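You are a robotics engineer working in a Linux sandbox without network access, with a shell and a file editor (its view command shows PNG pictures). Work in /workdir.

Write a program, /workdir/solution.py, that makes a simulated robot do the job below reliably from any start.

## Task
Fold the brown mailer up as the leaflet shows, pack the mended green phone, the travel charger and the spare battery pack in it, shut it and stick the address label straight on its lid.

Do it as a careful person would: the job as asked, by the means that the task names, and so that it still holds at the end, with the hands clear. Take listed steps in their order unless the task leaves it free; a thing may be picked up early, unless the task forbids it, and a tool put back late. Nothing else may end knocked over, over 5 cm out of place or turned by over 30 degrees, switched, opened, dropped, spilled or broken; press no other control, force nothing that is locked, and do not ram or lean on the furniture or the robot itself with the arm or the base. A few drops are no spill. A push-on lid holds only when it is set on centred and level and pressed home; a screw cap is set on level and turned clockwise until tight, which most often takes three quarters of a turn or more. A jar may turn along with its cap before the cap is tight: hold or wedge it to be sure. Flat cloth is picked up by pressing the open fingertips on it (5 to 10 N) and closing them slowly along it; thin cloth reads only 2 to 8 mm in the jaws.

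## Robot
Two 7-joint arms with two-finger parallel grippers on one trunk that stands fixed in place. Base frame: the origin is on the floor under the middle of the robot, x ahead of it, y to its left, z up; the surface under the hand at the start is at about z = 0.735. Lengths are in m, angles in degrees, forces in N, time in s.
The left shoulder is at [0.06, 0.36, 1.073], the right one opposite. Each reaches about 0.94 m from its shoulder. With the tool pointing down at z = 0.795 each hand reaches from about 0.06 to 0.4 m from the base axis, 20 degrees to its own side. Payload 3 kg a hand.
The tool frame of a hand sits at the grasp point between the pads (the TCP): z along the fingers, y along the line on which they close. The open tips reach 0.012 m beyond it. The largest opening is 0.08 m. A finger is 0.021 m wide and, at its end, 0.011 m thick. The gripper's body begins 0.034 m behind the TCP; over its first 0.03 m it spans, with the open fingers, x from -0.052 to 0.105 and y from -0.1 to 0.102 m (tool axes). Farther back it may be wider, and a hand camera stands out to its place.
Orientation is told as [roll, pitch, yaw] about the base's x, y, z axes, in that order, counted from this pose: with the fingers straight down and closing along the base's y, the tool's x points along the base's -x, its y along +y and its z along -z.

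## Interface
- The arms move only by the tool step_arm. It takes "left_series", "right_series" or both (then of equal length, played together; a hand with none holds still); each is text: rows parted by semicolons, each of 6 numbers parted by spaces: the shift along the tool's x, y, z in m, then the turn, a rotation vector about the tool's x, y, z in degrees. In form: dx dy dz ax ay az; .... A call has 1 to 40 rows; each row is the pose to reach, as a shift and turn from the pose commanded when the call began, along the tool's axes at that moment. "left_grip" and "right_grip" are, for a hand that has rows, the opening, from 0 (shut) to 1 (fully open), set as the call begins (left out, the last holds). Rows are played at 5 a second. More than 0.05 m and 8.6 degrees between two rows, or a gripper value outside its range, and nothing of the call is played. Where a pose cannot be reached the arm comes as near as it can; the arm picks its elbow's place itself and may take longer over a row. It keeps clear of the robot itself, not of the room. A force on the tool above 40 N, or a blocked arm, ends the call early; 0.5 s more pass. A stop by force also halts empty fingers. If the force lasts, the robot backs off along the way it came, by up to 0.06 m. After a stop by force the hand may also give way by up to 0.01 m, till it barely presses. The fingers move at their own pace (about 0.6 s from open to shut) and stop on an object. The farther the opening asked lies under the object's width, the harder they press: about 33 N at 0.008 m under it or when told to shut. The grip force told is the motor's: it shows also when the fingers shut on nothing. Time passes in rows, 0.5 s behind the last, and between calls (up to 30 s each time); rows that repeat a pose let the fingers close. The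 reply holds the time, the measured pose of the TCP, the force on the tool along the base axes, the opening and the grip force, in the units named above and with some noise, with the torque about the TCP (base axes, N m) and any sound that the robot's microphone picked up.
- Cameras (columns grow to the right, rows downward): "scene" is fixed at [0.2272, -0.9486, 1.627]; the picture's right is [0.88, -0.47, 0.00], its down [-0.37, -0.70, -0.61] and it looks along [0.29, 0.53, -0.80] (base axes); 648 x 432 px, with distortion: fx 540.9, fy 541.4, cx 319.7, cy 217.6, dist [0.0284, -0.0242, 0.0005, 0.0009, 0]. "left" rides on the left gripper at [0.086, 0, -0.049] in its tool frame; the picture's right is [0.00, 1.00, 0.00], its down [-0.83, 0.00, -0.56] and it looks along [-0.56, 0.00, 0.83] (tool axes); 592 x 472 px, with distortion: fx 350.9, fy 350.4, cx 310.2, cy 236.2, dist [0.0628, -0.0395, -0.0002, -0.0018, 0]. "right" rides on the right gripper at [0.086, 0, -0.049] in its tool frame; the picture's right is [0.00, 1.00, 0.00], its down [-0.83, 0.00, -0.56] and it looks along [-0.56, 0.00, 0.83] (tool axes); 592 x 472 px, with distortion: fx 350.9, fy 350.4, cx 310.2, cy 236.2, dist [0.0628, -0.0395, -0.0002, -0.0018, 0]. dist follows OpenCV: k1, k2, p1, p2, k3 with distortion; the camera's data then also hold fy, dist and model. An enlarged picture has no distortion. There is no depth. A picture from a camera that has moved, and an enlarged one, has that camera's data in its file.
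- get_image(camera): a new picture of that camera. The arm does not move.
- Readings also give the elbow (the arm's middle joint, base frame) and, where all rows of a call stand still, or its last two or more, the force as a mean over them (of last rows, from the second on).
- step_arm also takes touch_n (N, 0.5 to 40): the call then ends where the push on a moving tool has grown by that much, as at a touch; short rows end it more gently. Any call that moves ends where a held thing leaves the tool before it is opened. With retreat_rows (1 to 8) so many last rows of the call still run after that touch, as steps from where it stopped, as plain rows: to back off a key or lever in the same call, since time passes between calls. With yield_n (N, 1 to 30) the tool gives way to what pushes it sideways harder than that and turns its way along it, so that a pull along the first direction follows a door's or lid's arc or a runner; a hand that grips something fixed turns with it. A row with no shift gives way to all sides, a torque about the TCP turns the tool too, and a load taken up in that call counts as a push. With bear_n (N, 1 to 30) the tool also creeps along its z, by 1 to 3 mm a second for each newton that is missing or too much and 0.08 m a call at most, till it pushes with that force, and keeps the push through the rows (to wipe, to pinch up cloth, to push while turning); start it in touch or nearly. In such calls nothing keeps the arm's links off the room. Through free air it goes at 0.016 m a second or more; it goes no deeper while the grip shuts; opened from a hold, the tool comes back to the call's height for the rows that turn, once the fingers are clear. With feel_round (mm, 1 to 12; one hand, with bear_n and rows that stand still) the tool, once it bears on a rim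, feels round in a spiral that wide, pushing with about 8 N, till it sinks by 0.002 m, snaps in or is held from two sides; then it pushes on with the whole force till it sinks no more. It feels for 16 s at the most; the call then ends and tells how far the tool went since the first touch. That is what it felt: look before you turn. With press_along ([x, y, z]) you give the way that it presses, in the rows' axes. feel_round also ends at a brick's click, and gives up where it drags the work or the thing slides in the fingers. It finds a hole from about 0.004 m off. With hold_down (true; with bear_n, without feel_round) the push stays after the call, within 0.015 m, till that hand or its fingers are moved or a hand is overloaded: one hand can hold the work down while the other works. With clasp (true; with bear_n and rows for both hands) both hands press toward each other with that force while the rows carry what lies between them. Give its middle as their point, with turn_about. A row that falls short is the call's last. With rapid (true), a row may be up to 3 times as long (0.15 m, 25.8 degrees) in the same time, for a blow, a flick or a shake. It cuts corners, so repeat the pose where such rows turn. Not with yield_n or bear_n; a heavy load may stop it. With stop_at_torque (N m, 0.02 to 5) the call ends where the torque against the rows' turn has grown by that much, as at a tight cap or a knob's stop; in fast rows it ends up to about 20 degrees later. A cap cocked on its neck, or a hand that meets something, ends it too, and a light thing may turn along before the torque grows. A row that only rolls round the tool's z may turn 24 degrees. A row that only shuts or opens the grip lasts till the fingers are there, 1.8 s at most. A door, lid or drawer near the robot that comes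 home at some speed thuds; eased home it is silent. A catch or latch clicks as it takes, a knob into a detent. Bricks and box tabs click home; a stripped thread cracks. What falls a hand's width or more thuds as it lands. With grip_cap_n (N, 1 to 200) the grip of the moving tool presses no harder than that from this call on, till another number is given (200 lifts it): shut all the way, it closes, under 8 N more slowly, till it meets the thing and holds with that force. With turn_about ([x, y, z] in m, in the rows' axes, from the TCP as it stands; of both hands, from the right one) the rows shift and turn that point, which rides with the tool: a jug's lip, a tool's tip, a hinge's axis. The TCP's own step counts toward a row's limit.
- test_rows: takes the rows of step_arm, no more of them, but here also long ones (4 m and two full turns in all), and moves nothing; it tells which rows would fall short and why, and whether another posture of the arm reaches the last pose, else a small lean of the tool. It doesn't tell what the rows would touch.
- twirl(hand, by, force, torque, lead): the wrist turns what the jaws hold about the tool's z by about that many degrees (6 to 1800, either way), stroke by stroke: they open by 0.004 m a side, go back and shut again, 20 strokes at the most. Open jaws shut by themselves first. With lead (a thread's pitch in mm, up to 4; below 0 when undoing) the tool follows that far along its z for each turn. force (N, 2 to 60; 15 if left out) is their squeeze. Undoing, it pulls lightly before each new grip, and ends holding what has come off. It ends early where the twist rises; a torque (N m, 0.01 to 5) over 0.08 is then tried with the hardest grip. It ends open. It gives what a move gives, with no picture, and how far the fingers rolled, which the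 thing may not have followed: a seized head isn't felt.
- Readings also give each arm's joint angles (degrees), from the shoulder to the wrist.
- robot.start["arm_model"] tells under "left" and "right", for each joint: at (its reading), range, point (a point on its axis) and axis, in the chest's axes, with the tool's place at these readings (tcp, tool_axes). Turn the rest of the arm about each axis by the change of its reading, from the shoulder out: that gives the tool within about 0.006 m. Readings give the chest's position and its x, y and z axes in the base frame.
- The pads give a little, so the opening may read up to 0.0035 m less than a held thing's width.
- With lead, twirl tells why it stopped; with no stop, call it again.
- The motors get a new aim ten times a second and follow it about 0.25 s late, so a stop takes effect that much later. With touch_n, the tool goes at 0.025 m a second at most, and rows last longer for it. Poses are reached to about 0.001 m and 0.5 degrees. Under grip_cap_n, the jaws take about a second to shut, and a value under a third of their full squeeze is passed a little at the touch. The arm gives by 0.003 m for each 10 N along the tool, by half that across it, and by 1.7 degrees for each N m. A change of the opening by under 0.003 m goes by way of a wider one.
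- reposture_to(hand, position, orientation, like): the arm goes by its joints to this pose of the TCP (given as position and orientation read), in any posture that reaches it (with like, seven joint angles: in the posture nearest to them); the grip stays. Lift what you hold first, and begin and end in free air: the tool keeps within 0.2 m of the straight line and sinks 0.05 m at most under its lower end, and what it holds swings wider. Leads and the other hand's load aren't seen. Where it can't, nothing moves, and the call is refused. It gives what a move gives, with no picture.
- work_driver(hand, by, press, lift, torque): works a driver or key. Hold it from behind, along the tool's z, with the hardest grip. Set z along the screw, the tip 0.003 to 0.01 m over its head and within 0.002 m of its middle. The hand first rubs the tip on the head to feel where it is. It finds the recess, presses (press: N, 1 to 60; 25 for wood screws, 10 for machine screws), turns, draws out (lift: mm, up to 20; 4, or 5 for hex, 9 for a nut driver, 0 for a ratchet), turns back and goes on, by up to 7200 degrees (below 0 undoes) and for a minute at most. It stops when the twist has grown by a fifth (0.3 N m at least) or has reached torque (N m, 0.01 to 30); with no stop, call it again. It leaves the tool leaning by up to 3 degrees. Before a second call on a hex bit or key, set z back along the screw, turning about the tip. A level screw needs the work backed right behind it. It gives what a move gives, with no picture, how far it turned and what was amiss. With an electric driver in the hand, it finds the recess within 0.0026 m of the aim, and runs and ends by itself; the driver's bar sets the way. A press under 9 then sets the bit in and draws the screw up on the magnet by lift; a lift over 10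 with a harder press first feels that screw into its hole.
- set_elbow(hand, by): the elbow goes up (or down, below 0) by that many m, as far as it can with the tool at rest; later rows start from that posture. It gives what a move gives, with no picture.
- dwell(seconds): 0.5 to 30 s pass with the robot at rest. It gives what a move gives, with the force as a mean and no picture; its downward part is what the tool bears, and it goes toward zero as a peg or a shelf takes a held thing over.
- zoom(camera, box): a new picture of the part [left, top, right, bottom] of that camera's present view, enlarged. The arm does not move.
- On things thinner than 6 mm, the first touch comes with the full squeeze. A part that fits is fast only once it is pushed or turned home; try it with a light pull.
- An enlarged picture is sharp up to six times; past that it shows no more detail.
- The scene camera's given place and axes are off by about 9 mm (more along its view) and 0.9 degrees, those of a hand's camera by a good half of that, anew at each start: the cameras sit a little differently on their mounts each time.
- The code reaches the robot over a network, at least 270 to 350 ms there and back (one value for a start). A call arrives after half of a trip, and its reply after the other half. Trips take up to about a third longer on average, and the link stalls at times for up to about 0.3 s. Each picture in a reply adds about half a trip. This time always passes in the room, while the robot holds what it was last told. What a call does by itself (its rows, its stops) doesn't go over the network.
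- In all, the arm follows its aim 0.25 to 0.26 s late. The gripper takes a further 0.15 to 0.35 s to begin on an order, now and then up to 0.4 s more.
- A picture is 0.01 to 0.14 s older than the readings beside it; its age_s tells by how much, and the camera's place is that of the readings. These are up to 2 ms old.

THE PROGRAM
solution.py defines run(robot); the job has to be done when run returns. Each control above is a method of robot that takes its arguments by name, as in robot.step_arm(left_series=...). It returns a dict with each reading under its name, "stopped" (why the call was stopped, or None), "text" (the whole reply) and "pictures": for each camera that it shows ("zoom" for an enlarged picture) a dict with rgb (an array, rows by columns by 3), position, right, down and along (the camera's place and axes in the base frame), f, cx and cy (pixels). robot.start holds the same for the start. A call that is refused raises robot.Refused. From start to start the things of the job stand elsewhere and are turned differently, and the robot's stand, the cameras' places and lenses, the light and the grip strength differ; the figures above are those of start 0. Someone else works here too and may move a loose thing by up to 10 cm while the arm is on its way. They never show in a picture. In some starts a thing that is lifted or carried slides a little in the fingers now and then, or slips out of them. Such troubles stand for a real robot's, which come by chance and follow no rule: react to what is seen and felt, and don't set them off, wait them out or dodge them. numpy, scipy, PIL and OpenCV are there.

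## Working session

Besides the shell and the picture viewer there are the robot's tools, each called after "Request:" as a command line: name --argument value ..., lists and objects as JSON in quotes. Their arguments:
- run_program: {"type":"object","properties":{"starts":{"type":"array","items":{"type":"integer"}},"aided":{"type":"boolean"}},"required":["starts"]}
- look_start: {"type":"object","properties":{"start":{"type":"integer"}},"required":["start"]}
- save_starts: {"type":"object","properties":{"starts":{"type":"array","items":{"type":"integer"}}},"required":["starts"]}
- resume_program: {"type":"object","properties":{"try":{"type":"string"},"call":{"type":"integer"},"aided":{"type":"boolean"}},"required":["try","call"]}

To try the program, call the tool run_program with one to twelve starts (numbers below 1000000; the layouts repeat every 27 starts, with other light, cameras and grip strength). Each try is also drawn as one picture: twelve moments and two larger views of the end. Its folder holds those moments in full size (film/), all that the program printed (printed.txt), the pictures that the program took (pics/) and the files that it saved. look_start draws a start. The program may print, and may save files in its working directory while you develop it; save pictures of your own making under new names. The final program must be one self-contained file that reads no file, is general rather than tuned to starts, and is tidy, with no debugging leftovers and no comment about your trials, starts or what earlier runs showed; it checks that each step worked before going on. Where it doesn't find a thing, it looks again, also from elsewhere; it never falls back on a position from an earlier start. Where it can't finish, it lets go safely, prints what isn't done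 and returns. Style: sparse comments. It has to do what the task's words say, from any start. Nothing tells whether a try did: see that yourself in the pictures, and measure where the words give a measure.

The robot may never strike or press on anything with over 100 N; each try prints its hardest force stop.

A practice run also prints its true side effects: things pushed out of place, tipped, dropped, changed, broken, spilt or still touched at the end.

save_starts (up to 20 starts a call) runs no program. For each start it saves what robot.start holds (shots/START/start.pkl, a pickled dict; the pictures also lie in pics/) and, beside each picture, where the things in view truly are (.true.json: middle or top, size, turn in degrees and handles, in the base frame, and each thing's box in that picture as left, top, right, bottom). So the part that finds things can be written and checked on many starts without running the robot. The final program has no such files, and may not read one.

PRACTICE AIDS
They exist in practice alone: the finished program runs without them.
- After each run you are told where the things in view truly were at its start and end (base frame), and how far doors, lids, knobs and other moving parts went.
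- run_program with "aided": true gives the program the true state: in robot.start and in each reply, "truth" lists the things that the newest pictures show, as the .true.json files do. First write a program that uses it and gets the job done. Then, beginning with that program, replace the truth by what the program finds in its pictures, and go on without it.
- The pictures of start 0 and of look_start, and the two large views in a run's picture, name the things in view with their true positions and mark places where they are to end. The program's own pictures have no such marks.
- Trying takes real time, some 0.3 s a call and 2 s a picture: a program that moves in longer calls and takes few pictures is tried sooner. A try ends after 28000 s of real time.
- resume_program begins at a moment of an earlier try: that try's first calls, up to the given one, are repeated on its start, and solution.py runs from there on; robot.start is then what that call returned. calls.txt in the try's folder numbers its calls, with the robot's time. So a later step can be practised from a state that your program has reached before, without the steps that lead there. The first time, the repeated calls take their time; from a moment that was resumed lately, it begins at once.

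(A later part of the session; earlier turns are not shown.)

```bash
cd /workdir; cat dev/job.py dev/debug.py
```

```text
CAMERA=vec(86,0,-49)
MOUNT={h:{(h,i):v for i,v in enumerate((.5,.5,.5,5,5,10))} for h in HANDS}
SHOULDER=60-360j
def view(P,a,off,far):
    """The pose that has the camera look at P from heading a, off degrees from the vertical."""
    R=lean(a+180,26-off,a); return P+far*(heading(a)*sin(off)+UP*cos(off))-R@CAMERA,R
def flat(p): return complex(p[0],p[1])
class Watch(Fold):
    def __init__(s,robot):
        super().__init__(robot); s.box={}; s.matched=s.ready=False; s.items={}; s.mat=None; s.label=None; s.doubted=0; s.b.room=s.room
    def room(s,balls):
        """How far the balls of an arm stay from the leaflet, the label feeder and the mailer."""
        P,r=balls[:,:3],balls[:,3]; high=P[:,2]-TABLE
        if s.mat is None: return (high-r).min()
        leaflet=np.maximum((s.mat[0]+225-P[:,0])*cos(25)+high*sin(25),high-275)
        feeder=np.maximum(s.mat[1]+255-P[:,1],high-85)
        box=np.maximum(np.linalg.norm((P-s.c)[:,:2],axis=1)-150,high-s.top+75)
        return (np.min([leaflet,feeder,box,high-25],axis=0)-r).min()
    def snap(s,camera='right'):
        b=s.b; b.r.dwell(seconds=.5)
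        return Shot(camera,b.pic(camera),np.vstack([shadow(b.chain[h],b.joints(h),b.width(h)) for h in HANDS]))
    def look(s,P,headings,off,far):
        b=s.b; s.rise('right'); options=[]
        for more in(0,12,24):
            for a in headings:
                pose=view(P,a,off+more,far); options.append((b.posture('right',[pose])[0][0],pose))
                if options[-1][0]>3: b.fly('right',[pose]); return s.snap()
        b.fly('right',[max(options,key=lambda o:o[0])[1]]); return s.snap()
    def believe(s,box): s.box=box; s.place(vec(box['x'],box['y'],CARD),Rz(box['yaw']))
    def survey(s):
        """Finds the flat blank, and by it the true mounting of the camera."""
        for x,y in((580,-400),(560,-500),(600,-300),(500,-400),(660,-400)):
            shots=[s.look(vec(x,y,MAT),(180,-135),15,480)]
            box=refine(shots,search(shots,dict(x=x-20,y=y-10,yaw=0),190,178,10),POSE)
            print('first',support(shots,box))
            if support(shots,box)[0]<.45: continue
            s.believe(box); middle=s.c+s.M@vec(0,60,0)
            shots+=[s.look(middle,*v) for v in(((180,-150),30,380),((180,-150),10,260),((105,135),15,400),((-80,-110),15,400))]
            box=refine(shots,box,POSE|MOUNT['right'],(8,6,4,2,1,1))
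            print('cal',[support([shot],box) for shot in shots])
            if min(support([shot],box)[0] for shot in shots)>.65: break
        else: raise Trouble('the mailer is not to be seen')
        s.believe(box); card=s.c+grid((0,60,0),(70,150),10)@s.M.T
        box['card']=np.median(np.vstack([rgb[seen] for rgb,seen in(shot.top_view(card,box) for shot in shots)]),axis=0)
        s.mat=find_mat(shots,box); s.tell('survey')
    def match_arms(s):
        """The two arms read their places a little differently: finds by how much."""
        b=s.b; to=vec(60,360,CARD)-s.c; P=s.c+unit(to)*max(60,norm(to)-690); shots=[]; s.park_right()
        for a,far in((125,380),(125,230),(60,300),(190,300),(-130,330)):
            pose=view(P,a,26,far)
            if b.posture('left',[pose])[0][0]>0: b.fly('left',[pose]); shots.append(s.snap('left'))
        box=refine(shots,s.box,POSE|MOUNT['left'],(8,6,4,2,1,1)); offset=vec(box['x'],box['y'],CARD)-s.c
        print('>> LEFT',len(shots),offset,support(shots,box))
        if len(shots)>2 and norm(offset)<7: b.offset['left']=offset; b.sync('left')
        s.matched=True
    def park_right(s): s.rise('right'); s.b.fly('right',[(vec(480,-600,1050),R0)])
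    def measure(s,shots,unknown):
        box=fit_mailer(shots,s.box,unknown)
        if box: s.believe(box)
        return bool(box)
    def inspect(s,**unknown):
        """Looks at the mailer from above, and from more sides if that doesn't do."""
        yaw=s.box['yaw']; low=s.box.get('BW',0)<30; middle=s.c+s.M@(vec(0,55,0) if low else vec(0,5,40)); shots=[]; s.keep(unknown)
        best=yaw+(180 if 'LFE' in unknown else 0 if 'RFE' in unknown else -90); pull=.7*(best==yaw-90)
        sides=[180,-135,135] if low else sorted((-45,-75,-105,-135,180,150,120),key=lambda a:abs(turn_of(a-best))+abs(turn_of(a+135))*pull)
        for k,far in enumerate((400 if low else 340,440,500)):
            shots=shots[-1:]+[s.look(middle,sides[k:]+sides[:k],18,far)]
            if s.measure(shots,unknown) or(k and s.measure(shots[-1:],unknown)): return s.tell('inspect',shots[-1])
            if s.tell('BAD',shots[-1]): return
        raise Trouble('the mailer is not to be seen')
    def on_bench(s,x,y):
        x,y=vec(x,y)-s.mat
        return -235<x<(330 if y<-200 else 220) and -700<y<255
    def seen(s,shot,kind,P,half=260):
        found=[f[1:] for f in spot(shot,s.box,kind,(P[0],P[1],TABLE+SIZES[kind][2]),(half,half)) if s.on_bench(*f[1:3])]
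        return vec(*found[0]) if found else None
    def still_there(s,kind):
        x,y,yaw=s.items[kind]; w,l,high=SIZES[kind]
        rgb,seen=s.snap().top_view(vec(x,y,TABLE+high+2)+grid((0,0,0),(w/2+12,l/2+12),1)@Rz(yaw).T,s.box)
        mask=np.zeros(seen.shape,np.uint8); cv2.drawContours(mask,outlines(coloured(kind,rgb,s.box)|~seen,11,5),-1,1,-1)
        print('   hover %.2f'%mask[14:-14,14:-14].mean(),'%.2f'%seen[14:-14,14:-14].mean())
        if mask[14:-14,14:-14].mean()>.7 or abs(s.doubted-complex(x,y))<6: return True
        s.doubted=complex(x,y); return False
    def find(s,kind):
        """Looks closely at a thing where it was last seen, else searches the bench for it."""
        for x,y in((0,-370),(0,-100),(-110,-470),(130,-330),(60,-500),(0,100),(0,-300)):
            for close in range(2):
                if s.items.get(kind) is None: break
                P=np.r_[s.items[kind][:2],TABLE]; out=np.angle(flat(P)-SHOULDER,True)
                s.items[kind]=s.seen(s.look(P,(out-90,out-130,out+180,out+120),4,max(250,s.top+20)),kind,P,170)
                if s.items[kind] is not None and norm((s.items[kind]-P)[:2])<45: s.tell_item(kind); return s.items[kind]
            P=np.r_[s.mat+(x,y),TABLE]; s.items[kind]=s.seen(s.look(P,(180,-120),12,430),kind,P)
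        raise Trouble('the %s is not to be seen'%kind)
    def find_things(s):
        P=np.r_[s.mat+(10,-370),TABLE]; shot=s.look(P,(180,-120),12,430)
        s.items={kind:s.seen(shot,kind,P) for kind in('battery','charger','phone')}
        for kind,pose in list(s.items.items()):
            if pose is None: s.find(kind)
    def find_label(s):
        for x,y,far in((-60,325,280),(-20,325,380),(-110,300,380),(40,350,380)):
            P=np.r_[s.mat+(x,y),LABEL]; found=spot(s.look(P,(215,240,180),20,far),s.box,'label',P,(170,110))
            if found:
                s.label=vec(*found[0][1:3],LABEL),(found[0][3]+180)%180-90; s.tell_item('label'); return
        raise Trouble('the label is not to be seen')
class Job(Watch):
    def achieve(s,what,act,done,tries=3):
        """Repeats a step, which ends with a look, till it has worked."""
        print('>> STEP',what,'at time',s.b.last['time'])
        for attempt in range(tries):
            try: act()
            except Trouble as why:
                print('>> TROUBLE',why); s.retreat(); s.inspect(**s.unsure)
            if done(): s.unsure={}; return
            print('>> AGAIN',what)
        raise Trouble(what)
    def check(s): s.inspect(**s.unsure)
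    def retreat(s):
        b=s.b; s.braced=None
        for h in('right','left'):
            b.sync(h)
            if s.at(h)[2]<s.top-5:
                b.shift(h,0,grip=min(80,b.width(h)+14),hold=3,soft=True,grip_cap_n=200)
                b.shift(h,-b.cmd[h][1][:,2]*50,step=12,soft=True,loose=True); b.shift(h,UP*(s.top-s.at(h)[2]),soft=True,loose=True)
        s.park_left()
    def unbrace(s):
        if s.braced is not None: s.let_go('left',0); s.go('left',s.way_out); s.braced=None
    def park_left(s):
        s.unbrace(); s.rise('left')
        if s.b.pose('left')[0][1]<200: s.b.fly('left',[(vec(430,250,1030),R0)])
    def surface(s,p,reach):
        """The highest ground within reach of a point."""
        if s.box.get('BW',0)<30 and s.blank_gap(p)<reach: return CARD+1.5
        return MAT if (np.abs(p[:2]-s.mat)<vec(220,240)+reach).all() else TABLE
    def blank_gap(s,p):
        x,y,_=s.M.T@(np.r_[p[:2],0]-s.c)
        return -max(cv2.pointPolygonTest(np.float32(panel[3]),(x,y),True) for panel in PANELS.values())
    def finger_gap(s,kind,p,R,w):
        """How far the open fingers stay from the other things."""
        tips=np.array([p+R@vec(x,g*(w/2+y),TIP) for g in(-1,1) for x in(-11,0,11) for y in(0,12)])*[1,1,0]; gaps=[30]
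        for other,pose in s.items.items():
            if other!=kind and pose is not None:
                half=vec(SIZES[other][0],SIZES[other][1]+34*(other=='charger'),99)/2
                gaps.append(box_dist((tips-np.r_[pose[:2],0])@Rz(pose[2]),-half,half).min())
        return min(gaps)
    def carry_thing(s,kind,path,w,bare):
        """Takes a thing at the second pose of the path, and lets go of it at the last."""
        h='right'; b=s.b; p,R=path[1]; s.rise(h); b.fly(h,path)
        b.via(h,[(p+UP*85,R),(p+UP*40,R)],grip=min(80,w+20),hold=1); b.sync(h)
        if not s.still_there(kind): raise Trouble('it has moved')
        if b.go(h,p,touch_n=9,step=8)['stopped']: raise Trouble('a finger met something')
        b.shift(h,0,grip=0,hold=5,grip_cap_n=200)
        if abs(b.width(h)-w)>5: raise Trouble('missed')
        s.holding=kind
        for part in([(p+UP*12,R)],path[2:-1]):
            b.via(h,part,step=22,ang=6,hold=2,soft=True)
            if b.width(h)<w-8: s.holding=None; s.items[kind][:2]=b.pose(h)[0][:2]; raise Trouble('slipped')
            if b.last['stopped']: raise Trouble(b.last['stopped'])
        p=path[-1][0]; b.sync(h); b.go(h,np.r_[p[:2],b.cmd[h][0][2]],hold=1)
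        b.go(h,p,step=4,hold=2,soft=True,touch_n=7 if bare else 20)
        b.shift(h,0,grip=w+(16 if bare else 7),hold=3,soft=True); s.holding=None; b.shift(h,-b.cmd[h][1][:,2]*70+UP*20,loose=True)
    def in_the_way(s,kind):
        p=s.items[kind]; r=np.hypot(*SIZES[kind][:2])/2; R=lean(0,0,p[2]+90)
        return (p[1]+r>s.clear_line() or s.blank_gap(p)<r+20 or abs(flat(p)-SHOULDER)>765
                or s.finger_gap(kind,np.r_[p[:2],TABLE],R,SIZES[kind][0]+20)<4)
    def clear_line(s): return min(s.station('left side')[0][1],s.station('right side')[0][1])-290
    def free_place(s,kind):
        r=np.hypot(*SIZES[kind][:2])/2; others=[flat(p) for k,p in s.items.items() if k!=kind]
        def room(p):
            x,y=p[:2]-s.mat; far=abs(flat(p)-SHOULDER)
            return min(s.clear_line()-p[1]-r,x+232-r,y+640-r,max(110-x,y+540)-r,745-far,s.blank_gap(p)-r-45,*(abs(flat(p)-o)-112 for o in others))
        places=grid(np.r_[s.mat+(-20,-470),TABLE],(160,140),20).reshape(-1,3)
        return max(places,key=lambda p:min(room(p),12)-abs(flat(p)-flat(s.mat)+480j)/60)
    def set_aside(s,kind):
        *c,yaw=s.find(kind); c=vec(*c,0); goal=s.free_place(kind); options=[]; b=s.b
        for w,axis in((SIZES[kind][0],yaw),(SIZES[kind][1],yaw+90))[:1+(kind=='battery')]:
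            for cam in(axis+90,axis-90):
                for t in(0,)if abs(flat(c)-SHOULDER)<750 else(0,15,30):
                    R=lean(cam,t*np.sign((SHOULDER-flat(c)).conjugate().__mul__(phasor(cam)).real),cam)
                    low=s.surface(c,36)+3+drop(R); p=c+UP*low; end=goal*[1,1,0]+UP*(low-6)
                    for turn in(0,turn_of(180-cam)):
                        way=[(p+(end-p)*k*[1,1,0]+UP*42,Rz(turn*k)@R) for k in np.linspace(0,1,7)]
                        path=[(p+UP*(s.top-10),R),(p,R)]+way+[(end,way[-1][1])]
                        options.append((min(b.posture('right',path)[0][0],10)+3*min(s.finger_gap(kind,p,R,w+20),8)-t/10-abs(turn)/60-w/10,path,w,turn))
        _,path,w,turn=max(options,key=lambda o:o[0])
        s.carry_thing(kind,path,w,True); s.items[kind]=vec(*goal[:2],yaw+turn)
    def clear_bench(s):
        failed=None
        for attempt in range(10):
            kinds=[k for k in s.items if s.in_the_way(k)]
            if not kinds: return
            kinds=[k for k in kinds if k!=failed] or kinds
            kind=max(kinds,key=lambda k:s.finger_gap(k,np.r_[s.items[k][:2],TABLE],lean(0,0,s.items[k][2]+90),SIZES[k][0]+20))
            try: s.set_aside(kind)
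            except Trouble as why: print('>> TROUBLE',why); s.retreat(); s.find(kind); failed=kind
        if any(s.blank_gap(p)<20 for p in s.items.values()): raise Trouble('a thing still lies on the mailer')
    def station(s,name):
        """Where the mailer has to stand for a step, so that both arms reach it, clear of the leaflet and the feeder."""
        x,y=s.mat
        if name=='front':
            y=min(y+45,-245); return vec(min(np.clip(x-110,420,570),115+np.sqrt(805**2-(365-y)**2)),y),185
        if name=='back':
            x=min(x-42,635); return vec(x,np.clip(y+90,-275+max(0,x-560)*.45,-235)),np.interp(x,[500,630],[172,152])
        if name=='left side': return vec(np.clip(x+30,495,545),min(y-55,-360)),78
        if name=='right side': return vec(np.clip(x+45,510,600),-395),-80
        return vec(max(510,x-150),-340),-85
    def stands_at(s,name,slack=1):
        c,yaw=s.station(name); return np.hypot(norm(c-s.c[:2])/18,turn_of(yaw-s.box['yaw'])/10)<slack
    def push_blank(s):
        h='right'; b=s.b; mat=flat(s.mat); feeder=flat(s.label[0]+heading(s.label[1])*43); things=[(flat(p),np.hypot(*SIZES[k][:2])/2) for k,p in s.items.items()]
        def gap_to(P,c,x,y): return np.maximum(abs((P-c).real)-x,abs((P-c).imag)-y)
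        def blank_room(C,E):
            P=C[...,None]+E[...,None]*HULL
            free=np.min([gap_to(P,mat+330,105,200)-15,gap_to(P,feeder,64,62)-18]+[abs(P-c)-r-18 for c,r in things],axis=0).min(-1)
            return np.minimum(free,(C+E*WEIGHT-mat).real+185)
        def finger_room(P):
            far=abs(P-SHOULDER)
            return np.min([far-340,765-far,gap_to(P,mat+330,105,290)-55,np.maximum(gap_to(P,feeder,190,185),gap_to(P,feeder,185,125))]+[abs(P-c)-r-22 for c,r in things],axis=0)
        goal,yaw=s.station('front'); c,e=flat(s.c),phasor(s.box['yaw'])
        point,normal,far=plan_push((c,e),(flat(goal),phasor(yaw)),blank_room,finger_room)
        shift,turn=pushed(point,normal,np.r_[0,span(0,far,5)]); edge=c+e*(shift+turn*point); normal=e*turn*normal; edge[0]-=normal[0]*9
        options=[]
        for cam in(180,-135,135,-90):
            n=normal/phasor(cam); P=edge-normal*(10.5*abs(n.real)+11*abs(n.imag)-1); R=lean(0,0,cam)
            way=[vec(p.real,p.imag,0) for p in P]; path=[(way[0]+UP*(CARD+s.top),R)]+[(p+UP*750,R) for p in way[::4]+way[-1:]]
            hand=np.vstack([np.c_[p+HAND_BALLS[:,:3]@R.T,HAND_BALLS[:,3]] for p,R in path[1:]])
            clear=np.minimum(gap_to(hand[:,:2]@[1,1j],feeder,64,62),gap_to(hand[:,:2]@[1,1j],mat+345,105,200))-hand[:,3]
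            options.append((min(b.posture(h,path)[0][0],10)+min(clear.min(),25),way,path))
        _,way,path=max(options,key=lambda o:o[0]); s.rise(h); b.fly(h,path)
        ground=lambda ps:MAT if (np.abs(np.array(ps)[:,:2]-s.mat)<vec(240,260)).all(1).any() else TABLE
        b.go(h,way[0]+UP*(MAT+TIP+14),grip=0,hold=2); b.sync(h)
        z=ground(way[:9])+TIP+1.2
        if b.go(h,way[0]+UP*z,touch_n=5,step=3,hold=1)['stopped'] and b.pose(h)[0][2]>z+1: raise Trouble('a finger met something')
        for k in range(1,len(way),8):
            z=ground(way[k-1:k+8])+TIP+1.2; s.level(h,z-CARD,.5); z=b.cmd[h][0][2]
            if b.via(h,[(p+UP*z,path[0][1]) for p in way[k:k+8]],hold=1,soft=True)['stopped']: break
            now=c+e*shift[:k+8][-1]; s.believe({**s.box,'x':now.real,'y':now.imag,'yaw':np.angle(e*turn[:k+8][-1],True)})
        back=-normal[-1]*4; b.shift(h,vec(back.real,back.imag,4),soft=True); b.shift(h,UP*40); b.sync(h)
        print('   expect',s.c[:2],'%.0f'%s.box['yaw'])
    def align(s):
        for attempt in range(14):
            if s.stands_at('front'): return
            try: s.push_blank()
            except Trouble as why: print('>> TROUBLE',why); s.retreat()
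            s.inspect()
        if not s.stands_at('front',2): raise Trouble('the mailer would not slide')
    def bring(s,name):
        for attempt in range(4):
            if s.stands_at(name,.8): return
            s.park_left(); s.turn_box(*s.station(name)); s.inspect()
        if not s.stands_at(name,2): raise Trouble('the mailer would not follow')
    def brace(s,g):
        """The left hand holds the box down on the side away from the work."""
        p,R,grip,above=(vec(168,0,0),lean(0,30,180),60,vec(168,0,120)) if g<0 else(vec(-91,-41,63),lean(198,34,198),0,vec(-120,-50,130))
        if s.braced is not None and norm(s.T(p,R)[0]-s.braced)<5: return s.bear('left')
        s.unbrace(); s.fly('left',above,R,(p+UP*20,R),grip=grip); s.hold('left',p,R,grip=grip)
        s.inspect(); s.braced=s.T(p,R)[0]; s.way_out=above
    def raise_front(s):
        if s.box.get('FW',0)<25: s.align()
        if not s.matched: s.match_arms(); s.park_left(); s.inspect(); s.align()
        s.unsure=dict(FW=(0,94)); s.front_wall(); s.park_left(); s.check()
    def raise_back(s):
        s.bring('back'); s.unsure=dict(BW=(0,97)); s.back_wall(); s.park_left(); s.check()
    def fold_ears(s,g):
        k='LR'[g>0]; s.bring('right side' if g>0 else 'left side'); s.brace(g)
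        s.unsure={k+'BE':(-15,120),k+'FE':(-15,120)}; s.ears(g); s.check()
    def raise_side(s,g):
        k='LR'[g>0]; s.clicked=False; hinges={k+'OW':90,k+'WT':85,k+'IW':95}
        s.brace(g); s.unsure={k:(0,110) for k in hinges}; s.side(g,sum(s.box.get(k,0) for k in hinges)<30); s.lock(g)
        s.clicked=True; s.box.update(hinges); s.unsure={}; s.check()
    def open_lid(s):
        s.brace(1); s.unsure=dict(L=(-70,10)); s.lid_back(); s.park_left(); s.check()
    def pack(s,kind):
        s.bring('packing'); *c,yaw=s.find(kind); c=vec(*c,0); w=SIZES[kind][0]; options=[]
        low,p,R=dict(battery=(6,vec(27,0,31),lean(0,0,-90)),charger=(7,vec(-23,0,31),lean(0,0,-90)),phone=(2,vec(0,4,44),lean(-90,15,0)))[kind]
        p,R=s.T(p,R); c[2]=s.surface(c,36)+TIP+low; up,over=[np.r_[v[:2],CARD+170] for v in(c,p)]
        for cam in(90,-90):
            Rc=lean(0,0,yaw+cam); d=turn_of(rotvec(R@Rc.T)[2])
            for turn in(d,d-360*np.sign(d)):
                way=[(up+(over-up)*k,Rz(turn*k)@Rc) for k in np.linspace(0,1,int(abs(turn)/40)+3)]
                path=[(up+UP*(s.top-170),Rc),(c,Rc)]+way+[(over,R),(p+UP*22,R),(p,R)]
                if abs(turn)<290: options.append((s.b.posture('right',path)[0][0]-abs(turn)/60,path))
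        s.carry_thing(kind,max(options,key=lambda o:o[0])[1],w,False); s.items[kind]=np.r_[p[:2],0]; s.check()
    def packed(s,kind):
        shot=s.look(s.c+UP*20,[s.box['yaw']-a for a in(90,60,120)],10,300)
        rgb,seen=shot.top_view(s.c+grid((0,0,38 if kind=='phone' else 20),(82,46),1)@s.M.T,s.box)
        area=max([cv2.contourArea(c) for c in outlines(coloured(kind,rgb,s.box)&seen,9,5)],default=0)
        print('   packed',kind,area); s.tell_item(kind)
        return area>.3*np.prod(SIZES[kind][:2])
    def close_lid(s):
        s.bring('packing'); s.unsure=dict(L=(-60,105)); s.wings(); s.shut(); s.top=150; s.park_left()
        s.box.update(L=95,TF=88,LLW=92,RLW=92); s.check()
    def stick_label(s):
        s.bring_shut(); s.find_label(); s.inspect(); s.park_right()
        s.take_label(*s.label); s.lay_label(); s.park_left(); s.inspect()
    def bring_shut(s): pass
    def steps(s):
        def prepare(): s.park_left(); s.survey(); s.find_label(); s.find_things(); s.clear_bench(); s.inspect(); s.ready=True
        angle=lambda k:s.box.get(k,0)
        yield 'finding the things',prepare,lambda:s.ready
        yield 'raising the front wall',s.raise_front,lambda:angle('FW')>74
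        yield 'raising the back wall',s.raise_back,lambda:angle('BW')>76
        for g,k,name in((-1,'L','left'),(1,'R','right')):
            yield 'folding the %s ears in'%name,lambda:s.fold_ears(g),lambda:min(angle(k+'FE'),angle(k+'BE'))>62
            yield 'locking the %s wall'%name,lambda:s.raise_side(g),lambda:s.clicked
        yield 'bending the lid back',s.open_lid,lambda:angle('L')<-24
        for kind in('battery','charger','phone'): yield 'packing the '+kind,lambda:s.pack(kind),lambda:s.packed(kind)
        yield 'shutting the lid',s.close_lid,lambda:angle('BW')+angle('L')>172
        yield 'sticking the label on',s.stick_label,lambda:True
NAMES=dict(phone='mended green phone',charger='travel charger',battery='spare battery pack',label='address label')
LOOKS=[]; CHEAT=True
_snap=Watch.snap
def snap(s,camera='right'):
    shot=_snap(s,camera); b=s.b; shot.truth=dict(b.truth); shot.n=b.r._n
    LOOKS.append(dict(n=b.r._n,cam=camera,q={h:b.joints(h) for h in HANDS},w={h:float(b.width(h)) for h in HANDS},truth=dict(b.truth),box=dict(s.box),unknown=getattr(s,'_unknown',None),mat=s.mat))
    s._shot=shot; return shot
def keep(s,unknown): s._unknown=unknown
def tell(s,tag,shot=None):
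    b=s.b; T=dict((shot or s._shot).truth); s._unknown=None
    if not T and 'truth' not in b.r.start:
        print('>> SEE',tag,s.c[:2],'%.1f'%s.box['yaw'],' '.join('%s=%.0f'%(k,v) for k,v in s.box.items() if k in PANELS)); save(s); return
    if s.box.get('FW') is not None or 'brown mailer' not in T: T.update(s.rep('=',(0,0,20),half=90))
    LOOKS[-1]['truth']=T; A={short(k):t['now'] for k,t in T.items() if 'now' in t}; bad=tag=='BAD'
    if 'brown mailer' in T:
        c,M=blank_pose(list(T.values())); yaw=rotvec(M)[2]; d=(s.c-c)[:2]
        if tag=='survey': s.bias=d; print('mat',s.mat,'bias',d,np.array([s.box['right',i] for i in range(6)]),s.box['card']*255)
        d=d-s.bias; e=turn_of(s.box['yaw']-yaw); wrong=[k for k in A if abs(s.box.get(k,0)-A[k])>(5 if k in('FW','BW','L') else 14)]
        bad=bad or norm(d)>3 or abs(e)>2 or bool(set(wrong)&set(LOOKS[-1]['unknown'] or()))
        print('>> SEE' +' WRONG'*bad,tag,'#%d'%s._shot.n,s.c[:2],'%.1f'%s.box['yaw'],'err',d,'%.1f'%e,' '.join('%s=%.0f/%.0f'%(k,s.box.get(k,0),A[k]) for k in sorted(A) if k in wrong or k in(LOOKS[-1]['unknown'] or()) or k in('FW','BW','L') and k in s.box))
        if bad and CHEAT: s.believe({**s.box,**{k:v for k,v in A.items() if k in s.box or abs(v)>14},'x':c[0]+s.bias[0],'y':c[1]+s.bias[1],'yaw':yaw})
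    save(s); return tag=='BAD' and CHEAT and 'brown mailer' in T
def tell_item(s,kind):
    t=s._shot.truth.get(NAMES[kind]); p=np.r_[s.label[0][:2],s.label[1]] if kind=='label' else s.items[kind]
    print('   item',kind,p,t and (t['centre'],t['yaw'],t['tilt']))
def save(s): pickle.dump(LOOKS,open('looks.pkl','wb'))
Watch.snap,Watch.keep,Watch.tell,Watch.tell_item=snap,keep,tell,tell_item
_rep=Fold.rep
Fold.rep=lambda s,tag,*a,**k:_rep(s,tag,*a,**k) if 'truth' in s.b.r.start and(tag[:1]=='!' or tag=='=' or tag and getattr(s,'step',0)>=REP) else {}
REP=7
def dump(s):
    keep=('box','items','mat','label','top','braced','way_out','clicked','bias','matched'); s.off=s.b.offset['left']; keep+=('off',)
    print('STATE',repr({k:getattr(s,k,None) for k in keep}).replace('\n','').replace('np.float64','').replace('np.float32','').replace('array(','np.array(').replace(', dtype=float32',''))
def drive(robot,upto=99,state=None,first=0,extra=None):
    s=Job(robot)
    if state: s.__dict__.update(state); s.believe(s.box); s.b.offset['left']=s.off; s.b.sync('left')
    for i,step in enumerate(s.steps()):
        if i<first: continue
        if i>=upto: break
        s.step=i
        with np.printoptions(precision=4): dump(s)
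        try: s.achieve(*step)
        except Trouble as why: print('>> FAILED',why); s.retreat(); return s
        if extra: extra(s,i)
    print('>> END at time',s.b.last['time'],'cpu',time.process_time())
    return s
```

```bash
cd /workdir; ls runs | tail -15; cat h.sh g.sh; for n in 1 6 18 9 13; do echo == $n; awk '/STEP sticking/{f=1} f' runs/093_start$n/log.txt | cut -c1-210 | grep -v '^   q \|^STATE' | head -${N:-22}; done
```

```text
092_start4
092_start6
092_start7
093_start0
093_start1
093_start10
093_start13
093_start16
093_start18
093_start2
093_start3
093_start5
093_start6
093_start7
093_start9
#!/bin/bash
# h.sh run_start from to [width]: log lines between call numbers
awk -v a=$2 -v b=$3 '/^#[0-9]/{n=substr($1,2)+0} n>=a&&n<=b' /workdir/runs/$1/log.txt | grep -vE "^   q |^STATE|^>>  " | sed -E 's/\(\[([0-9.-]+), ([0-9.-]+), [0-9.]+\], /(\1 \2 /; s/ +/ /g; s/\[ /[/g; s/ t=[0-9]+//; s/ g [0-9]+//' | cut -c1-${4:-130} | grep -vE "^#.*err \[-?[012]\.[0-9]? -?[012]\.[0-9]? -?[012]\.[0-9]? ?\] 0.. F \[-?[01]\.[0-9]? -?[01]\.[0-9]? -?[01]\.[0-9]? ?\] w [0-9.]+ $"
#!/bin/bash
# g.sh pattern [width] : grep logs of the last batch
n=${R:-$(ls /workdir/runs | tail -1 | cut -c1-3)}
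for d in /workdir/runs/${n}_*; do echo "== $(basename $d) $(tail -1 $d/printed.txt | cut -c1-150)"; grep -E "$1" $d/log.txt | cut -c1-${2:-150}; done
== 1
>> STEP sticking the label on at time 1646.9
#746 t=1657 r [-343.9   10.2  277.6] err [0.3 0.2 0.4] 0.3 F [ 0.6  0.4 -0.9] w 54.8 g 59 
   item label [522.5  14.4   0. ] ([0.523, 0.015, 0.81], -90.0, 0)
#749 t=1663 r [ 16.7 -16.4 302.4] err [ 0.5 -0.2 -0.5] 0.2 F [ 0.1 -0.5  0.2] w 54.8 g 416 
   support 1.00 359
>> = BW=85 FW=90 L=94 LLW=103 LWT=90 RIW=89 RLW=93 ROW=90 RWT=91 TF=85 ([0.546, -0.339, 0.738], -82.0, 0)
>> SEE inspect #751 [ 544.7 -340.4] -82.4 err [-0.3 -0. ] -0.1 BW=84/85 FW=91/90 L=96/94
#753 t=1668 r [250.8 -99.4 311.6] err [ 2.  -1.1  0.1] 0.2 F [ 1.2 -0.5 -0.7] w 54.8 g 636 
>> TROUBLE out of reach
#754 t=1670 r [ 15.9 -16.  302.8] err [-0.4  0.3 -0.1] 0.4 F [-0.3 -0.7  1.3] w 54.8 g 421 
   support 1.00 357
>> = BW=85 FW=90 L=94 LLW=103 LWT=90 RIW=89 RLW=93 ROW=90 RWT=91 TF=85 ([0.546, -0.339, 0.738], -82.0, 0)
>> SEE inspect #756 [ 544.7 -340.4] -82.5 err [-0.3 -0. ] -0.1 BW=84/85 FW=91/90 L=97/94
>> END at time 1670.5 cpu 204.776926063
== 6
>> STEP sticking the label on at time 1379.9
#624 t=1388 r [-346.9   92.1  277.5] err [-1.  -0.1  0.3] 0.4 F [ 0.3 -0.1  0.8] w 39.7 g 122 
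   item label [619.6  22.4   2. ] ([0.619, 0.02, 0.81], -88.0, 0)
#627 t=1393 r [ -1.9 -21.6 302.4] err [ 0.3  0.1 -0.5] 0.3 F [-0.3  0.1  0. ] w 39.7 g 399 
   support 1.00 242
>> = BW=89 FW=84 L=94 LFE=89 LIW=90 LLW=103 LWT=89 RLW=93 RWT=88 TF=85 ([0.549, -0.35, 0.738], -85.0, 0)
>> SEE inspect #629 [ 549.8 -344.8] -85.4 err [-0.3  2.7] -0.4 BW=89/89 FW=84/84 L=92/94
#631 t=1398 r [248.9 -90.6 311.9] err [ 0.2 -0.4  0.4] 0.2 F [ 0.2 -0.3  0.2] w 39.7 g 632 
>> TROUBLE out of reach
#632 t=1401 r [ -2.9 -21.8 303.1] err [-0.7 -0.2  0.2] 0.3 F [0.1 0.1 0.5] w 39.7 g 397 
   support 1.00 216
>> = BW=89 FW=84 L=94 LFE=89 LIW=90 LLW=103 LWT=89 RLW=93 RWT=88 TF=85 ([0.549, -0.35, 0.738], -85.0, 0)
>> SEE inspect #634 [ 549.8 -345. ] -85.3 err [-0.3  2.6] -0.3 BW=88/89 FW=84/84 L=90/94
>> END at time 1401.3 cpu 166.842093678
== 18
>> STEP sticking the label on at time 1303.1
#583 t=1310 r [-298.2   36.3  276.8] err [-0.2  0.  -0.4] 0.2 F [-0.5 -0.  -0.1] w 39.8 g 107 
   item label [535. -33.   0.] ([0.533, -0.032, 0.81], -90.0, 0)
#586 t=1316 r [ 16.4 -16.2 302.5] err [ 0.4  0.2 -0.4] 0.1 F [ 0.7 -0.6 -0.5] w 39.8 g 424 
   support 1.00 297
>> = BW=88 FW=84 L=94 LLW=103 LWT=93 RFE=89 RIW=87 RLW=95 RWT=93 TF=85 ([0.519, -0.348, 0.738], -82.0, 0)
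>> SEE inspect #588 [ 518.  -346.9] -81.8 err [-2.4  1.7] 0.2 BW=87/88 FW=87/84 L=93/94
#590 t=1321 r [245.8 -74.4 311.3] err [ 0.7 -0.6 -0.2] 0.3 F [ 0.6 -0.9 -0.1] w 39.8 g 635 
>> TROUBLE out of reach
#591 t=1323 r [ 15.4 -16.7 302.7] err [-0.6 -0.3 -0.2] 0.2 F [ 0.4 -1.1 -0.1] w 39.8 g 424 
   support 1.00 316
>> = BW=88 FW=84 L=94 LLW=103 LWT=93 RFE=89 RIW=87 RLW=95 RWT=93 TF=85 ([0.519, -0.348, 0.738], -82.0, 0)
>> SEE inspect #593 [ 518.5 -347. ] -81.8 err [-1.9  1.7] 0.2 BW=87/88 FW=87/84 L=93/94
>> END at time 1323.0 cpu 123.192627054
== 9
>> STEP sticking the label on at time 1307.9
#593 t=1316 r [-341.2   90.1  276.8] err [-0.1 -0.1 -0.4] 0.1 F [ 1.  -0.   0.4] w 40.1 g 88 
   item label [573.5  14.    0. ] ([0.573, 0.015, 0.81], -90.0, 0)
#596 t=1321 r [ 16.7 -16.1 302.8] err [ 0.3 -0.1 -0.1] 0.4 F [ 0.5 -0.2  1. ] w 40.1 g 421 
   support 1.00 371
>> = BW=87 FW=84 L=96 LLW=103 LWT=89 RFE=89 RIW=90 RLW=94 RWT=89 TF=83 ([0.518, -0.344, 0.738], -83.0, 0)
>> SEE WRONG inspect #598 [ 515.6 -345.2] -82.8 err [-3.1  0.2] 0.2 BW=84/87 FW=88/84 L=96/96
#600 t=1327 r [249.6 -69.5 311.5] err [ 1.5 -0.2  0. ] 0.1 F [0.  0.  0.4] w 40.1 g 635 
   detour [240.2 195.6 147.3  98.9  54.3  16.4 -12.4 -30.8 -37.9 -33.8 -19.4   3.7]
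#601 t=1329 l [-505.3   22.9  360.6] err [ 0.9 -0.4 -0.9] 0.2 F [-0.1  0.9 -0.3] w 34.0 g 537 
#602 t=1333 l [-396.6   10.1  361.6] err [0.5 0.3 0.1] 0.1 F [-0.5  0.3  0.7] w 34.0 g 472 
#603 t=1336 l [-360.8    8.8  131.6] err [ 0.2 -0.2 -0.2] 0.2 F [-0.2 -0.8 -0.6] w 34.0 g 488 
#604 t=1337 l [-357.4   33.5   80.2] err [ 0.4 -0.2  0.4] 0.2 F [-0.3 -0.6  1.4] w 34.0 g 496 
#605 t=1338 l [-355.4   60.    79. ] err [-0.7  0.4  0.2] 0.1 F [ 0.1 -0.7 -0.1] w 34.0 g 491 
#606 t=1339 l [-354.6   59.4   79. ] err [ 0.2 -0.2  0.2] 0.2 F [-0.3 -0.1 -0.2] w 34.0 g 491 
#607 t=1342 l [-354.5   58.8   83.6] err [ 0.  -0.6  4.6] 0.7 F [-2.5 -2.6  8.6] w 3.3 g 491 
#608 t=1346 l [-357.2   28.6  133.7] err [ 1.3 -0.2 -0.1] 0.3 F [ 0.1 -0.3 -0.7] w 0.4 g 482 
#609 t=1347 l [-357.8   24.   171.3] err [ 1.3  0.2 -0.5] 0.3 F [-0.7 -0.2 -0.1] w 0.4 g 470 
#610 t=1352 l [ 19.8 -18.5 130.9] err [-0.2 -1.6 -1.1] 0.2 F [-0.3  0.1  0.1] w 0.4 g 134 
#611 t=1353 l [ 20.2 -19.  124.9] err [ 0.2 -2.  -1.1] 0.3 F [-0.8  0.1  0.2] w 0.4 g 138 
#612 t=1354 l [ 20.  -16.7 126.4] err [0.  0.2 0.4] 0.3 F [0.5 0.6 0.5] w 0.4 g 137 
>> label over BW=87 FW=84 L=96 RBE=89 RFE=89 RIW=90 RLW=94 ROW=90 RWT=89 TF=83 ([0.518, -0.344, 0.738], -83.0, 0)
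== 13
>> STEP sticking the label on at time 1571.4
#691 t=1580 r [-338.2   86.5  276.9] err [ 0.7  0.5 -0.3] 0.3 F [-0.  -0.1 -0.5] w 39.8 g 126 
   item label [625.  17.   0.] ([0.623, 0.015, 0.81], -90.0, 0)
#694 t=1586 r [ -0.6 -22.3 303. ] err [ 0.8 -0.6  0.1] 0.4 F [0.6 0.4 0.4] w 39.8 g 390 
   support 1.00 233
>> = BW=90 FW=84 L=93 LFE=89 LIW=90 LLW=103 LWT=89 RLW=94 RWT=89 TF=87 ([0.544, -0.34, 0.738], -87.0, 0)
>> SEE inspect #696 [ 545.7 -335.3] -87.1 err [0.4 2.6] -0.1 BW=90/90 FW=83/84 L=91/93
#698 t=1592 r [259.8 -78.9 311.9] err [-1.3  0.1  0.4] 0.1 F [-0.8  0.5  0.4] w 39.8 g 630 
   detour [239.9 201.3 158.5 112.7  69.   30.3  -0.7 -22.  -32.3 -31.1 -18.8   3.7]
#699 t=1594 l [-499.3  -39.8  360.9] err [-1.4  0.8 -0.6] 0.2 F [-0.2 -0.1 -1. ] w 33.9 g 536 
#700 t=1599 l [-387.5  -46.1  361.9] err [0.6 0.1 0.4] 0.2 F [-0.4  0.1 -0.4] w 33.9 g 469 
#701 t=1601 l [-352.     7.3  131.5] err [ 0.4  0.2 -0.3] 0.2 F [ 0.2  0.6 -1.4] w 33.9 g 478 
#702 t=1602 l [-350.8   31.3   81.2] err [ 0.2 -0.8  1.4] 0.1 F [-0.3 -0.9  0.6] w 33.9 g 483 
#703 t=1603 l [-349.1   58.1   79.9] err [0.7 0.1 1.1] 0.2 F [-0.1 -0.4  0.4] w 33.9 g 478 
#704 t=1605 l [-350.1   58.4   77.8] err [-0.3  0.3 -1. ] 0.1 F [-1.5  0.4 -0.2] w 33.9 g 481 
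#705 t=1606 l [-350.1   58.3   77.8] err [-0.3  0.2 -1. ] 0.5 F [-0.2 -0.9 -0.5] w 33.9 g 482 
#706 t=1608 l [-350.    58.5   86. ] err [0.1 0.2 8.2] 1.0 F [-3.4 -3.3 12.2] w 2.7 g 482 
#707 t=1613 l [-350.8   27.8  134. ] err [0.5 0.7 0.2] 0.2 F [-0.3  0.1 -0.4] w 0.2 g 475 
#708 t=1614 l [-351.3   24.5  173.8] err [0.3 2.4 2. ] 0.4 F [-0.5  0.1 -0.8] w 0.2 g 465 
#709 t=1619 l [ 20.6 -16.8 133.6] err [0.6 0.1 1.6] 0.4 F [-0.8  0.5 -0.1] w 0.1 g 135 
#710 t=1620 l [ 20.4 -18.  125.9] err [ 0.4 -1.1 -0.1] 0.4 F [-0.3  0.2  0. ] w 0.1 g 139 
#711 t=1621 l [ 19.2 -16.6 126.3] err [-0.8  0.3  0.3] 0.4 F [0.5 0.4 0.6] w 0.1 g 141 
```

```bash
cd /workdir; ls runs/093_start9 runs/093_start9/film; cat runs/093_start9/printed.txt | tail -20; cat dry.py; awk '/STEP sticking/{f=1} f' runs/093_start9/log.txt | cut -c1-210 | grep -v '^   q \|^STATE' | tail -42 | grep -v "^>> label\|^{"
```

```text
runs/093_start9:
calls.txt
film
film.png
log.txt
looks.pkl
pics
printed.txt
solution.py

runs/093_start9/film:
00_0s.png
01_41s.png
02_93s.png
03_138s.png
04_221s.png
05_309s.png
06_481s.png
07_668s.png
08_836s.png
09_979s.png
10_1212s.png
11_1409s.png
"""kinematic dry run of solution.py: python3 dry.py START"""
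import sys,pickle,json,os,numpy as np
os.chdir('/workdir/tmp')
G={};exec(open('/workdir/solution.py').read(),G)
K=int(os.environ.get('K',0));S=int(sys.argv[1]);st=pickle.load(open('/workdir/shots/%d/start.pkl'%S,'rb'))
t=json.load(open('/workdir/shots/%d/pics/000_scene.true.json'%S));st['truth']=t if isinstance(t,list) else t['things']
class Mock:
    class Refused(Exception): pass
    def __init__(s):
        s.start=st;s.F=[0,0,0];s._n=1;s.t=0;s.ch={h:G['Chain'](st['arm_model'][h],np.array(st['chest position'])) for h in G['HANDS']}
        s.q={h:np.array(st[h+'_joint angles']) for h in s.ch};s.w={h:.08 for h in s.ch}
        s.p={h:(np.array(st[h+'_position'])*1000,G['rpy2R'](st[h+'_orientation'])) for h in s.ch};s.ming=999
    def reply(s,text='',stopped=None):
        s._n+=1;r={'time':s.t,'text':text,'stopped':stopped}
        for h in s.ch: r.update({h+'_position':s.p[h][0]/1000,h+'_orientation':G['R2rpy'](s.p[h][1]),h+'_force':s.F,h+'_torque':[0,0,0],h+'_gripper_width':max(s.w[h],.002),h+'_gripper_force':0,h+'_joint angles':s.q[h]})
        return r
    def step_arm(s,**k):
        rows={h:[np.array(r.split(),float) for r in k[h+'_series'].split(';')] for h in s.ch if h+'_series' in k};p0=dict(s.p);txt='';stop=None
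        n=len(list(rows.values())[0]);assert n<=40
        if k.get('touch_n',9)<4: n=max(1,n*2//3);stop='touch';txt='as much as was asked'
        for h in rows:
            if h+'_grip' in k: s.w[h]=k[h+'_grip']*.08;assert 0<=s.w[h]<=.08
        bad=0;g=999
        for i in range(n):
            for h,v in rows.items():
                new=(p0[h][0]+p0[h][1]@v[i][:3]*1000,p0[h][1]@G['Rot'].from_rotvec(v[i][3:],degrees=True).as_matrix())
                d=G['rotvec'](s.p[h][1].T@new[1])
                assert G['norm'](new[0]-s.p[h][0])<=50.01 and G['norm'](d)<=(8.6 if G['norm'](d[:2])>.01 else 24),'row too long'
                s.p[h]=new;s.q[h],e=s.ch[h].ik(*new,s.q[h],n=12);bad=max(bad,e)
            for h in rows: s.check(h,*s.p[h],s.q[h])
            a,b=[s.ch[h].balls(s.q[h]) for h in s.ch];D=np.linalg.norm(a[:,None,:3]-b[None,:,:3],axis=2)-a[:,None,3]-b[None,:,3]
            if D.min()<g: g=D.min();ij=np.unravel_index(D.argmin(),D.shape);pair=(int(ij[0]),int(ij[1]))
        s.ming=min(s.ming,g)
        if (bad>2 or g<25) and getattr(JOB[0],'step',0)>=K: print('!! step',JOB[0].step,'call',s._n+1,list(rows),'ik %.0f gap %.0f'%(bad,g),*[s.q[h].round().astype(int) for h in rows],*(pair if g<25 else ()))
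        s.t+=n*.2+1;return s.reply(txt,stop)
    def reposture_to(s,hand,position,orientation,like=None):
        for q in np.linspace(s.q[hand],like,14): s.check(hand,*s.ch[hand].fk(q)[:2],q)
        s.q[hand]=np.array(like);s.p[hand]=(np.array(position)*1000,G['rpy2R'](orientation));s.t+=3;return s.reply()
    worst={};cl={};low=[];rooms={}
    def check(s,h,p,R,q=None):
        j=JOB[0]
        if q is not None and j.mat is not None:
            B=s.ch[h].balls(q);P,r=B[:,:3],B[:,3];hi=P[:,2]-735
            s.low+=[(j.step,*b) for b in np.vstack([B,np.r_[p,14]]) if b[2]-b[3]<762]
            d=np.maximum(np.maximum((j.mat[0]+228-P[:,0])*.906+hi*.423,hi-270),np.abs(P[:,1]-j.mat[1])-200)-r;k=(j.step,h[0],'leaf');s.rooms[k]=min(s.rooms.get(k,99),d.min())
            if j.label:
                d=G['box_dist'](P-j.label[0],(-17,-59,-75),(103,59,0))-r;k=(j.step,h[0],'feed');s.rooms[k]=min(s.rooms.get(k,99),d.min())
        if not os.environ.get('N'): return
        if not JOB or getattr(JOB[0],'step',0)<K or JOB[0].c is None or getattr(JOB[0],'carrying',0): return
        j=JOB[0];key=repr(sorted(j.A.items()))
        if key not in s.cl:
            def ok(k): return k is None or (j.A.get(k,0) is not None and ok(G['PANELS'][k][0]))
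            s.cl[key]={k:v for k,v in G['panel_cloud']({k:v or 0 for k,v in j.A.items()},6).items() if ok(k)}
        p,R=j.M.T@(p-j.c),j.M.T@R
        if p[2]>330: return
        for k,v in s.cl[key].items():
            f,b,c=G['hand_dist'](p,R,s.w[h]*1000,v)
            if np.abs(v[:,2]).max()<1: f=9
            arm=99
            if q is not None and np.abs(v[:,2]).max()>100:
                B=s.ch[h].balls(q)[len(G['HAND_BALLS']):];arm=(np.linalg.norm((v@j.M.T+j.c)[:,None]-B[None,:,:3],axis=2)-B[:,3]).min()
            if np.abs(v[:,2]).max()<1: c+=3
            for nm,x,lim in(('finger',f,0),('body',b,5),('cam',c,7),('arm',arm,15)):
                kk=(s._n+1,h,k,nm)
                if x<lim and x<s.worst.get(kk,(99,))[0]: s.worst[kk]=(x,p)
    def dwell(s,seconds): s.t+=seconds;return s.reply()
    def get_image(s,camera,box=None):
        r=s.reply();r['pictures']={camera:st['pictures'][camera]};T=[dict(x) for x in st['truth']]
        names={x['name'] for x in T}
        for k in('front wall','back wall','lid','tuck flap'):
            if 'brown mailer '+k not in names and len(sys.argv)>2: T.append({'name':'brown mailer '+k,'now':0})
        for x in T:
            if 'now' in x and len(sys.argv)>2: x['now']=float(sys.argv[2])
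        r['truth']=T;return r
    zoom=get_image
MATS={0:(638,-360),1:(586,-310),2:(586,-310),3:(638,-310),4:(538,-410),5:(538,-360),6:(688,-310),7:(538,-310),8:(586,-360),9:(638,-310),10:(486,-310),11:(586,-310),12:(538,-360),13:(688,-310),14:(638,-310),15:(586,-360),16:(586,-360),17:(586,-360),18:(586,-360),19:(638,-360)}
J=G['Job'];T=pickle.load(open('/workdir/tmp/all.pkl','rb'))[S];vec=G['vec'];V=os.environ.get('V')
G['print']=lambda *a:(str(a[0]).startswith(('>> T','>> A','   detour')) or V and str(a[0]).startswith(('>>','   plan','>> LEFT'))) and print(m._n,*a)
J.F=lambda s,h:np.array([20.,20.,20.])*np.sign(s.at(h)+1e-3);J.rep=lambda s,*a,**k:{};J.tell=J.tell_item=lambda *a:None;J.snap=lambda *a:None;G['dump']=lambda s:None
G['Bot'].heard=lambda s,w:True;G['Bot'].log=lambda *a:None
class W(float):
    def __sub__(a,b): return 0.
    def __lt__(a,b): return b==14

G['Bot'].width=lambda s,h:W(max(2,s.last[h+'_gripper_width']*1000))
JOB=[];_i=J.__init__
def init(s,r): _i(s,r);JOB.append(s)
J.__init__=init
def survey(s):
    t=T['brown mailer'];s.believe(dict(x=t['centre'][0]*1000,y=t['centre'][1]*1000,yaw=t['yaw']));s.mat=vec(*(eval(os.environ['MAT']) if 'MAT' in os.environ else MATS[S]));s.look(s.c,(180,),15,400)
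def find_things(s): s.items={k:vec(*np.array(T[n]['centre'][:2])*1000,T[n]['yaw']) for k,n in G['NAMES'].items() if k!='label'}
def find_label(s):
    P=np.r_[s.mat+(-60,325),810];s.look(P,(215,240,180),20,280);s.label=vec(T['label feeder']['centre'][0]*1000-43+s.mat[0]-MATS[S][0],s.mat[1]+325,810.3),0
J.survey,J.find_things,J.find_label=survey,find_things,find_label;J.measure=J.still_there=lambda *a:True;G['refine']=lambda a,b,*c:b;G['support']=lambda *a:0;J.seen=lambda s,shot,kind,*a:s.items[kind];J.packed=lambda s,k:(s.look(s.c+20*G['UP'],[s.box['yaw']-a for a in(90,60,120)],10,300),1)
_plan=G['plan_push'];_push=J.push_blank;LAST=[]
G['plan_push']=lambda *a:(LAST.append(_plan(*a)),LAST[-1])[1]
def push(s):
    _push(s)
J.push_blank=push
_ct=J.carry_thing;MOVED=[]
J.carry_thing=lambda s,k,path,*a:(MOVED.append((k,path[-1][0][:2].round())),_ct(s,k,path,*a))
m=Mock();t0=G['time'].time()
try: G['run'](m)
except G['Trouble'] as e: print('FAILED',e)
seen={}
for k,v in m.worst.items(): seen.setdefault(k[1:],[]).append('#%d:%.0f'%(k[0],v[0]))
if os.environ.get('N'): [print('  near',*k,*v) for k,v in seen.items()]
pickle.dump(m.low,open('low%d.pkl'%S,'wb'))
print(S,'dry gap %.0f'%m.ming,m._n,'calls',round(m.t),'s cpu %.0f'%(G['time'].time()-t0),'pushes',len(LAST),*[(k[0],*map(int,p)) for k,p in MOVED[:-3]],'room',{k:int(v) for k,v in m.rooms.items() if v<15})
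#614 t=1356 l [ 19.9 -16.1 120.3] err [-0.1  0.8  0.3] 0.5 F [ 0.  -0.5 -0.3] w 0.4 g 140 
#616 t=1359 l [ 20.1 -24.2 110.2] err [0.1 0.7 1.2] 0.4 F [ 0.6 -0.3  0.1] w 0.4 g 147 
#618 t=1362 l [ 20.4 -30.1  98.4] err [0.4 0.8 0.4] 0.4 F [ 0.4  0.8 -0.1] w 0.4 g 156 
#620 t=1364 l [ 19.6 -33.8  88.5] err [-0.4  1.1  0.5] 0.5 F [-1.  -0.4 -0.3] w 0.4 g 164 
#622 t=1366 l [ 19.4 -34.9  81.5] err [-0.6  1.   1.5] 0.5 F [ 1.3 -0.5  1.8] w 0.4 g 169 
#624 t=1372 r [156.5  75.6 156.9] err [-0.2  0.4  0.4] 0.3 F [-0.3 -0.4 -0.7] w 40.1 g 125 
#625 t=1374 r [27.6 33.8 81.3] err [ 0.9 -1.4 -1.2] 0.2 F [ 0.2 -0.6 -0.1] w 0.0 g 38 
#626 t=1376 r [27.  35.8 77.6] err [0.3 0.6 5.1] 0.1 F [-0.  -0.6 17.8] w 0.0 g 41 
#628 t=1378 l [ 19.3 -33.3  83.1] err [-0.7 -0.   0.1] 0.4 F [ 0.6 -0.6  0.4] w 8.8 g 39 
#630 t=1381 l [ 19.1 -46.4  85.7] err [-0.9  0.8  0.7] 0.4 F [ 0.2  0.6 -0.1] w 8.8 g 52 
#632 t=1384 l [ 19.3 -66.6  90.8] err [-0.7  0.6 -0.2] 0.3 F [-1.3  0.1 -0.7] w 8.8 g 72 
#634 t=1386 l [-29.1 -81.3 155.7] err [ 10.9   5.9 -15.3] 0.5 F [0.1 0.2 0.5] w 8.8 g 123 left hand out of reach, approached as far as the arm can: row 3 (row 3: the arm would meet the other arm; short by 0.02 
[array([ 71.9,  51.3,  -3.3,  73.7, -55.9,  57.2,  19.9]), array([ -46.4,   59.1,   49. ,   93.8,  -18.9,   94.2, -144.4])]
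>> TROUBLE out of reach
#635 t=1389 r [26.7 35.8 77.9] err [0.  0.1 0.3] 0.1 F [ 0.  -0.   0.7] w 14.2 g 123 
#636 t=1391 r [ 47.3  68.1 103.5] err [ 0.9 -1.7 -4.8] 0.1 F [-0.  -0.3 -0.6] w 14.2 g 112 
#637 t=1392 r [ 48.6  69.6 149.4] err [ 2.2 -0.3 -5.4] 0.2 F [ 0.9  0.1 -0.5] w 14.2 g 122 
   detour [ 37.   -4.4  -8.2  13.1  15.2  42.2  85.  131.3 171.7 206.2 230.8 240. ]
#638 t=1394 l [-112.1  -26.   361.9] err [ 0.5 -0.9  0.4] 0.2 F [-0.2  0.5  0.2] w 8.8 g 106 
#639 t=1400 l [-506.    23.2  361.4] err [ 0.3 -0.1 -0.1] 0.1 F [ 0.1 -0.5  0.4] w 8.8 g 456 
#640 t=1402 l [-602.   -15.2  291.4] err [-0.3  0.2 -0.1] 0.1 F [-0.1  0.6  0.1] w 8.8 g 528 
#641 t=1406 r [ 16.7 -16.4 302.8] err [ 0.2 -0.3 -0.1] 0.4 F [-0.  -1.  -0.1] w 14.2 g 424 
   support 1.00 298
>> = BW=87 FW=84 L=96 LWT=89 RFE=89 RIW=90 RLW=94 ROW=90 RWT=89 TF=83 ([0.516, -0.342, 0.738], -83.0, 0)
>> SEE WRONG inspect #643 [ 513.7 -345.6] -82.9 err [-3.  -2.2] -0.2 BW=83/87 FW=88/84 L=98/96
>> END at time 1406.2 cpu 119.219691074
```

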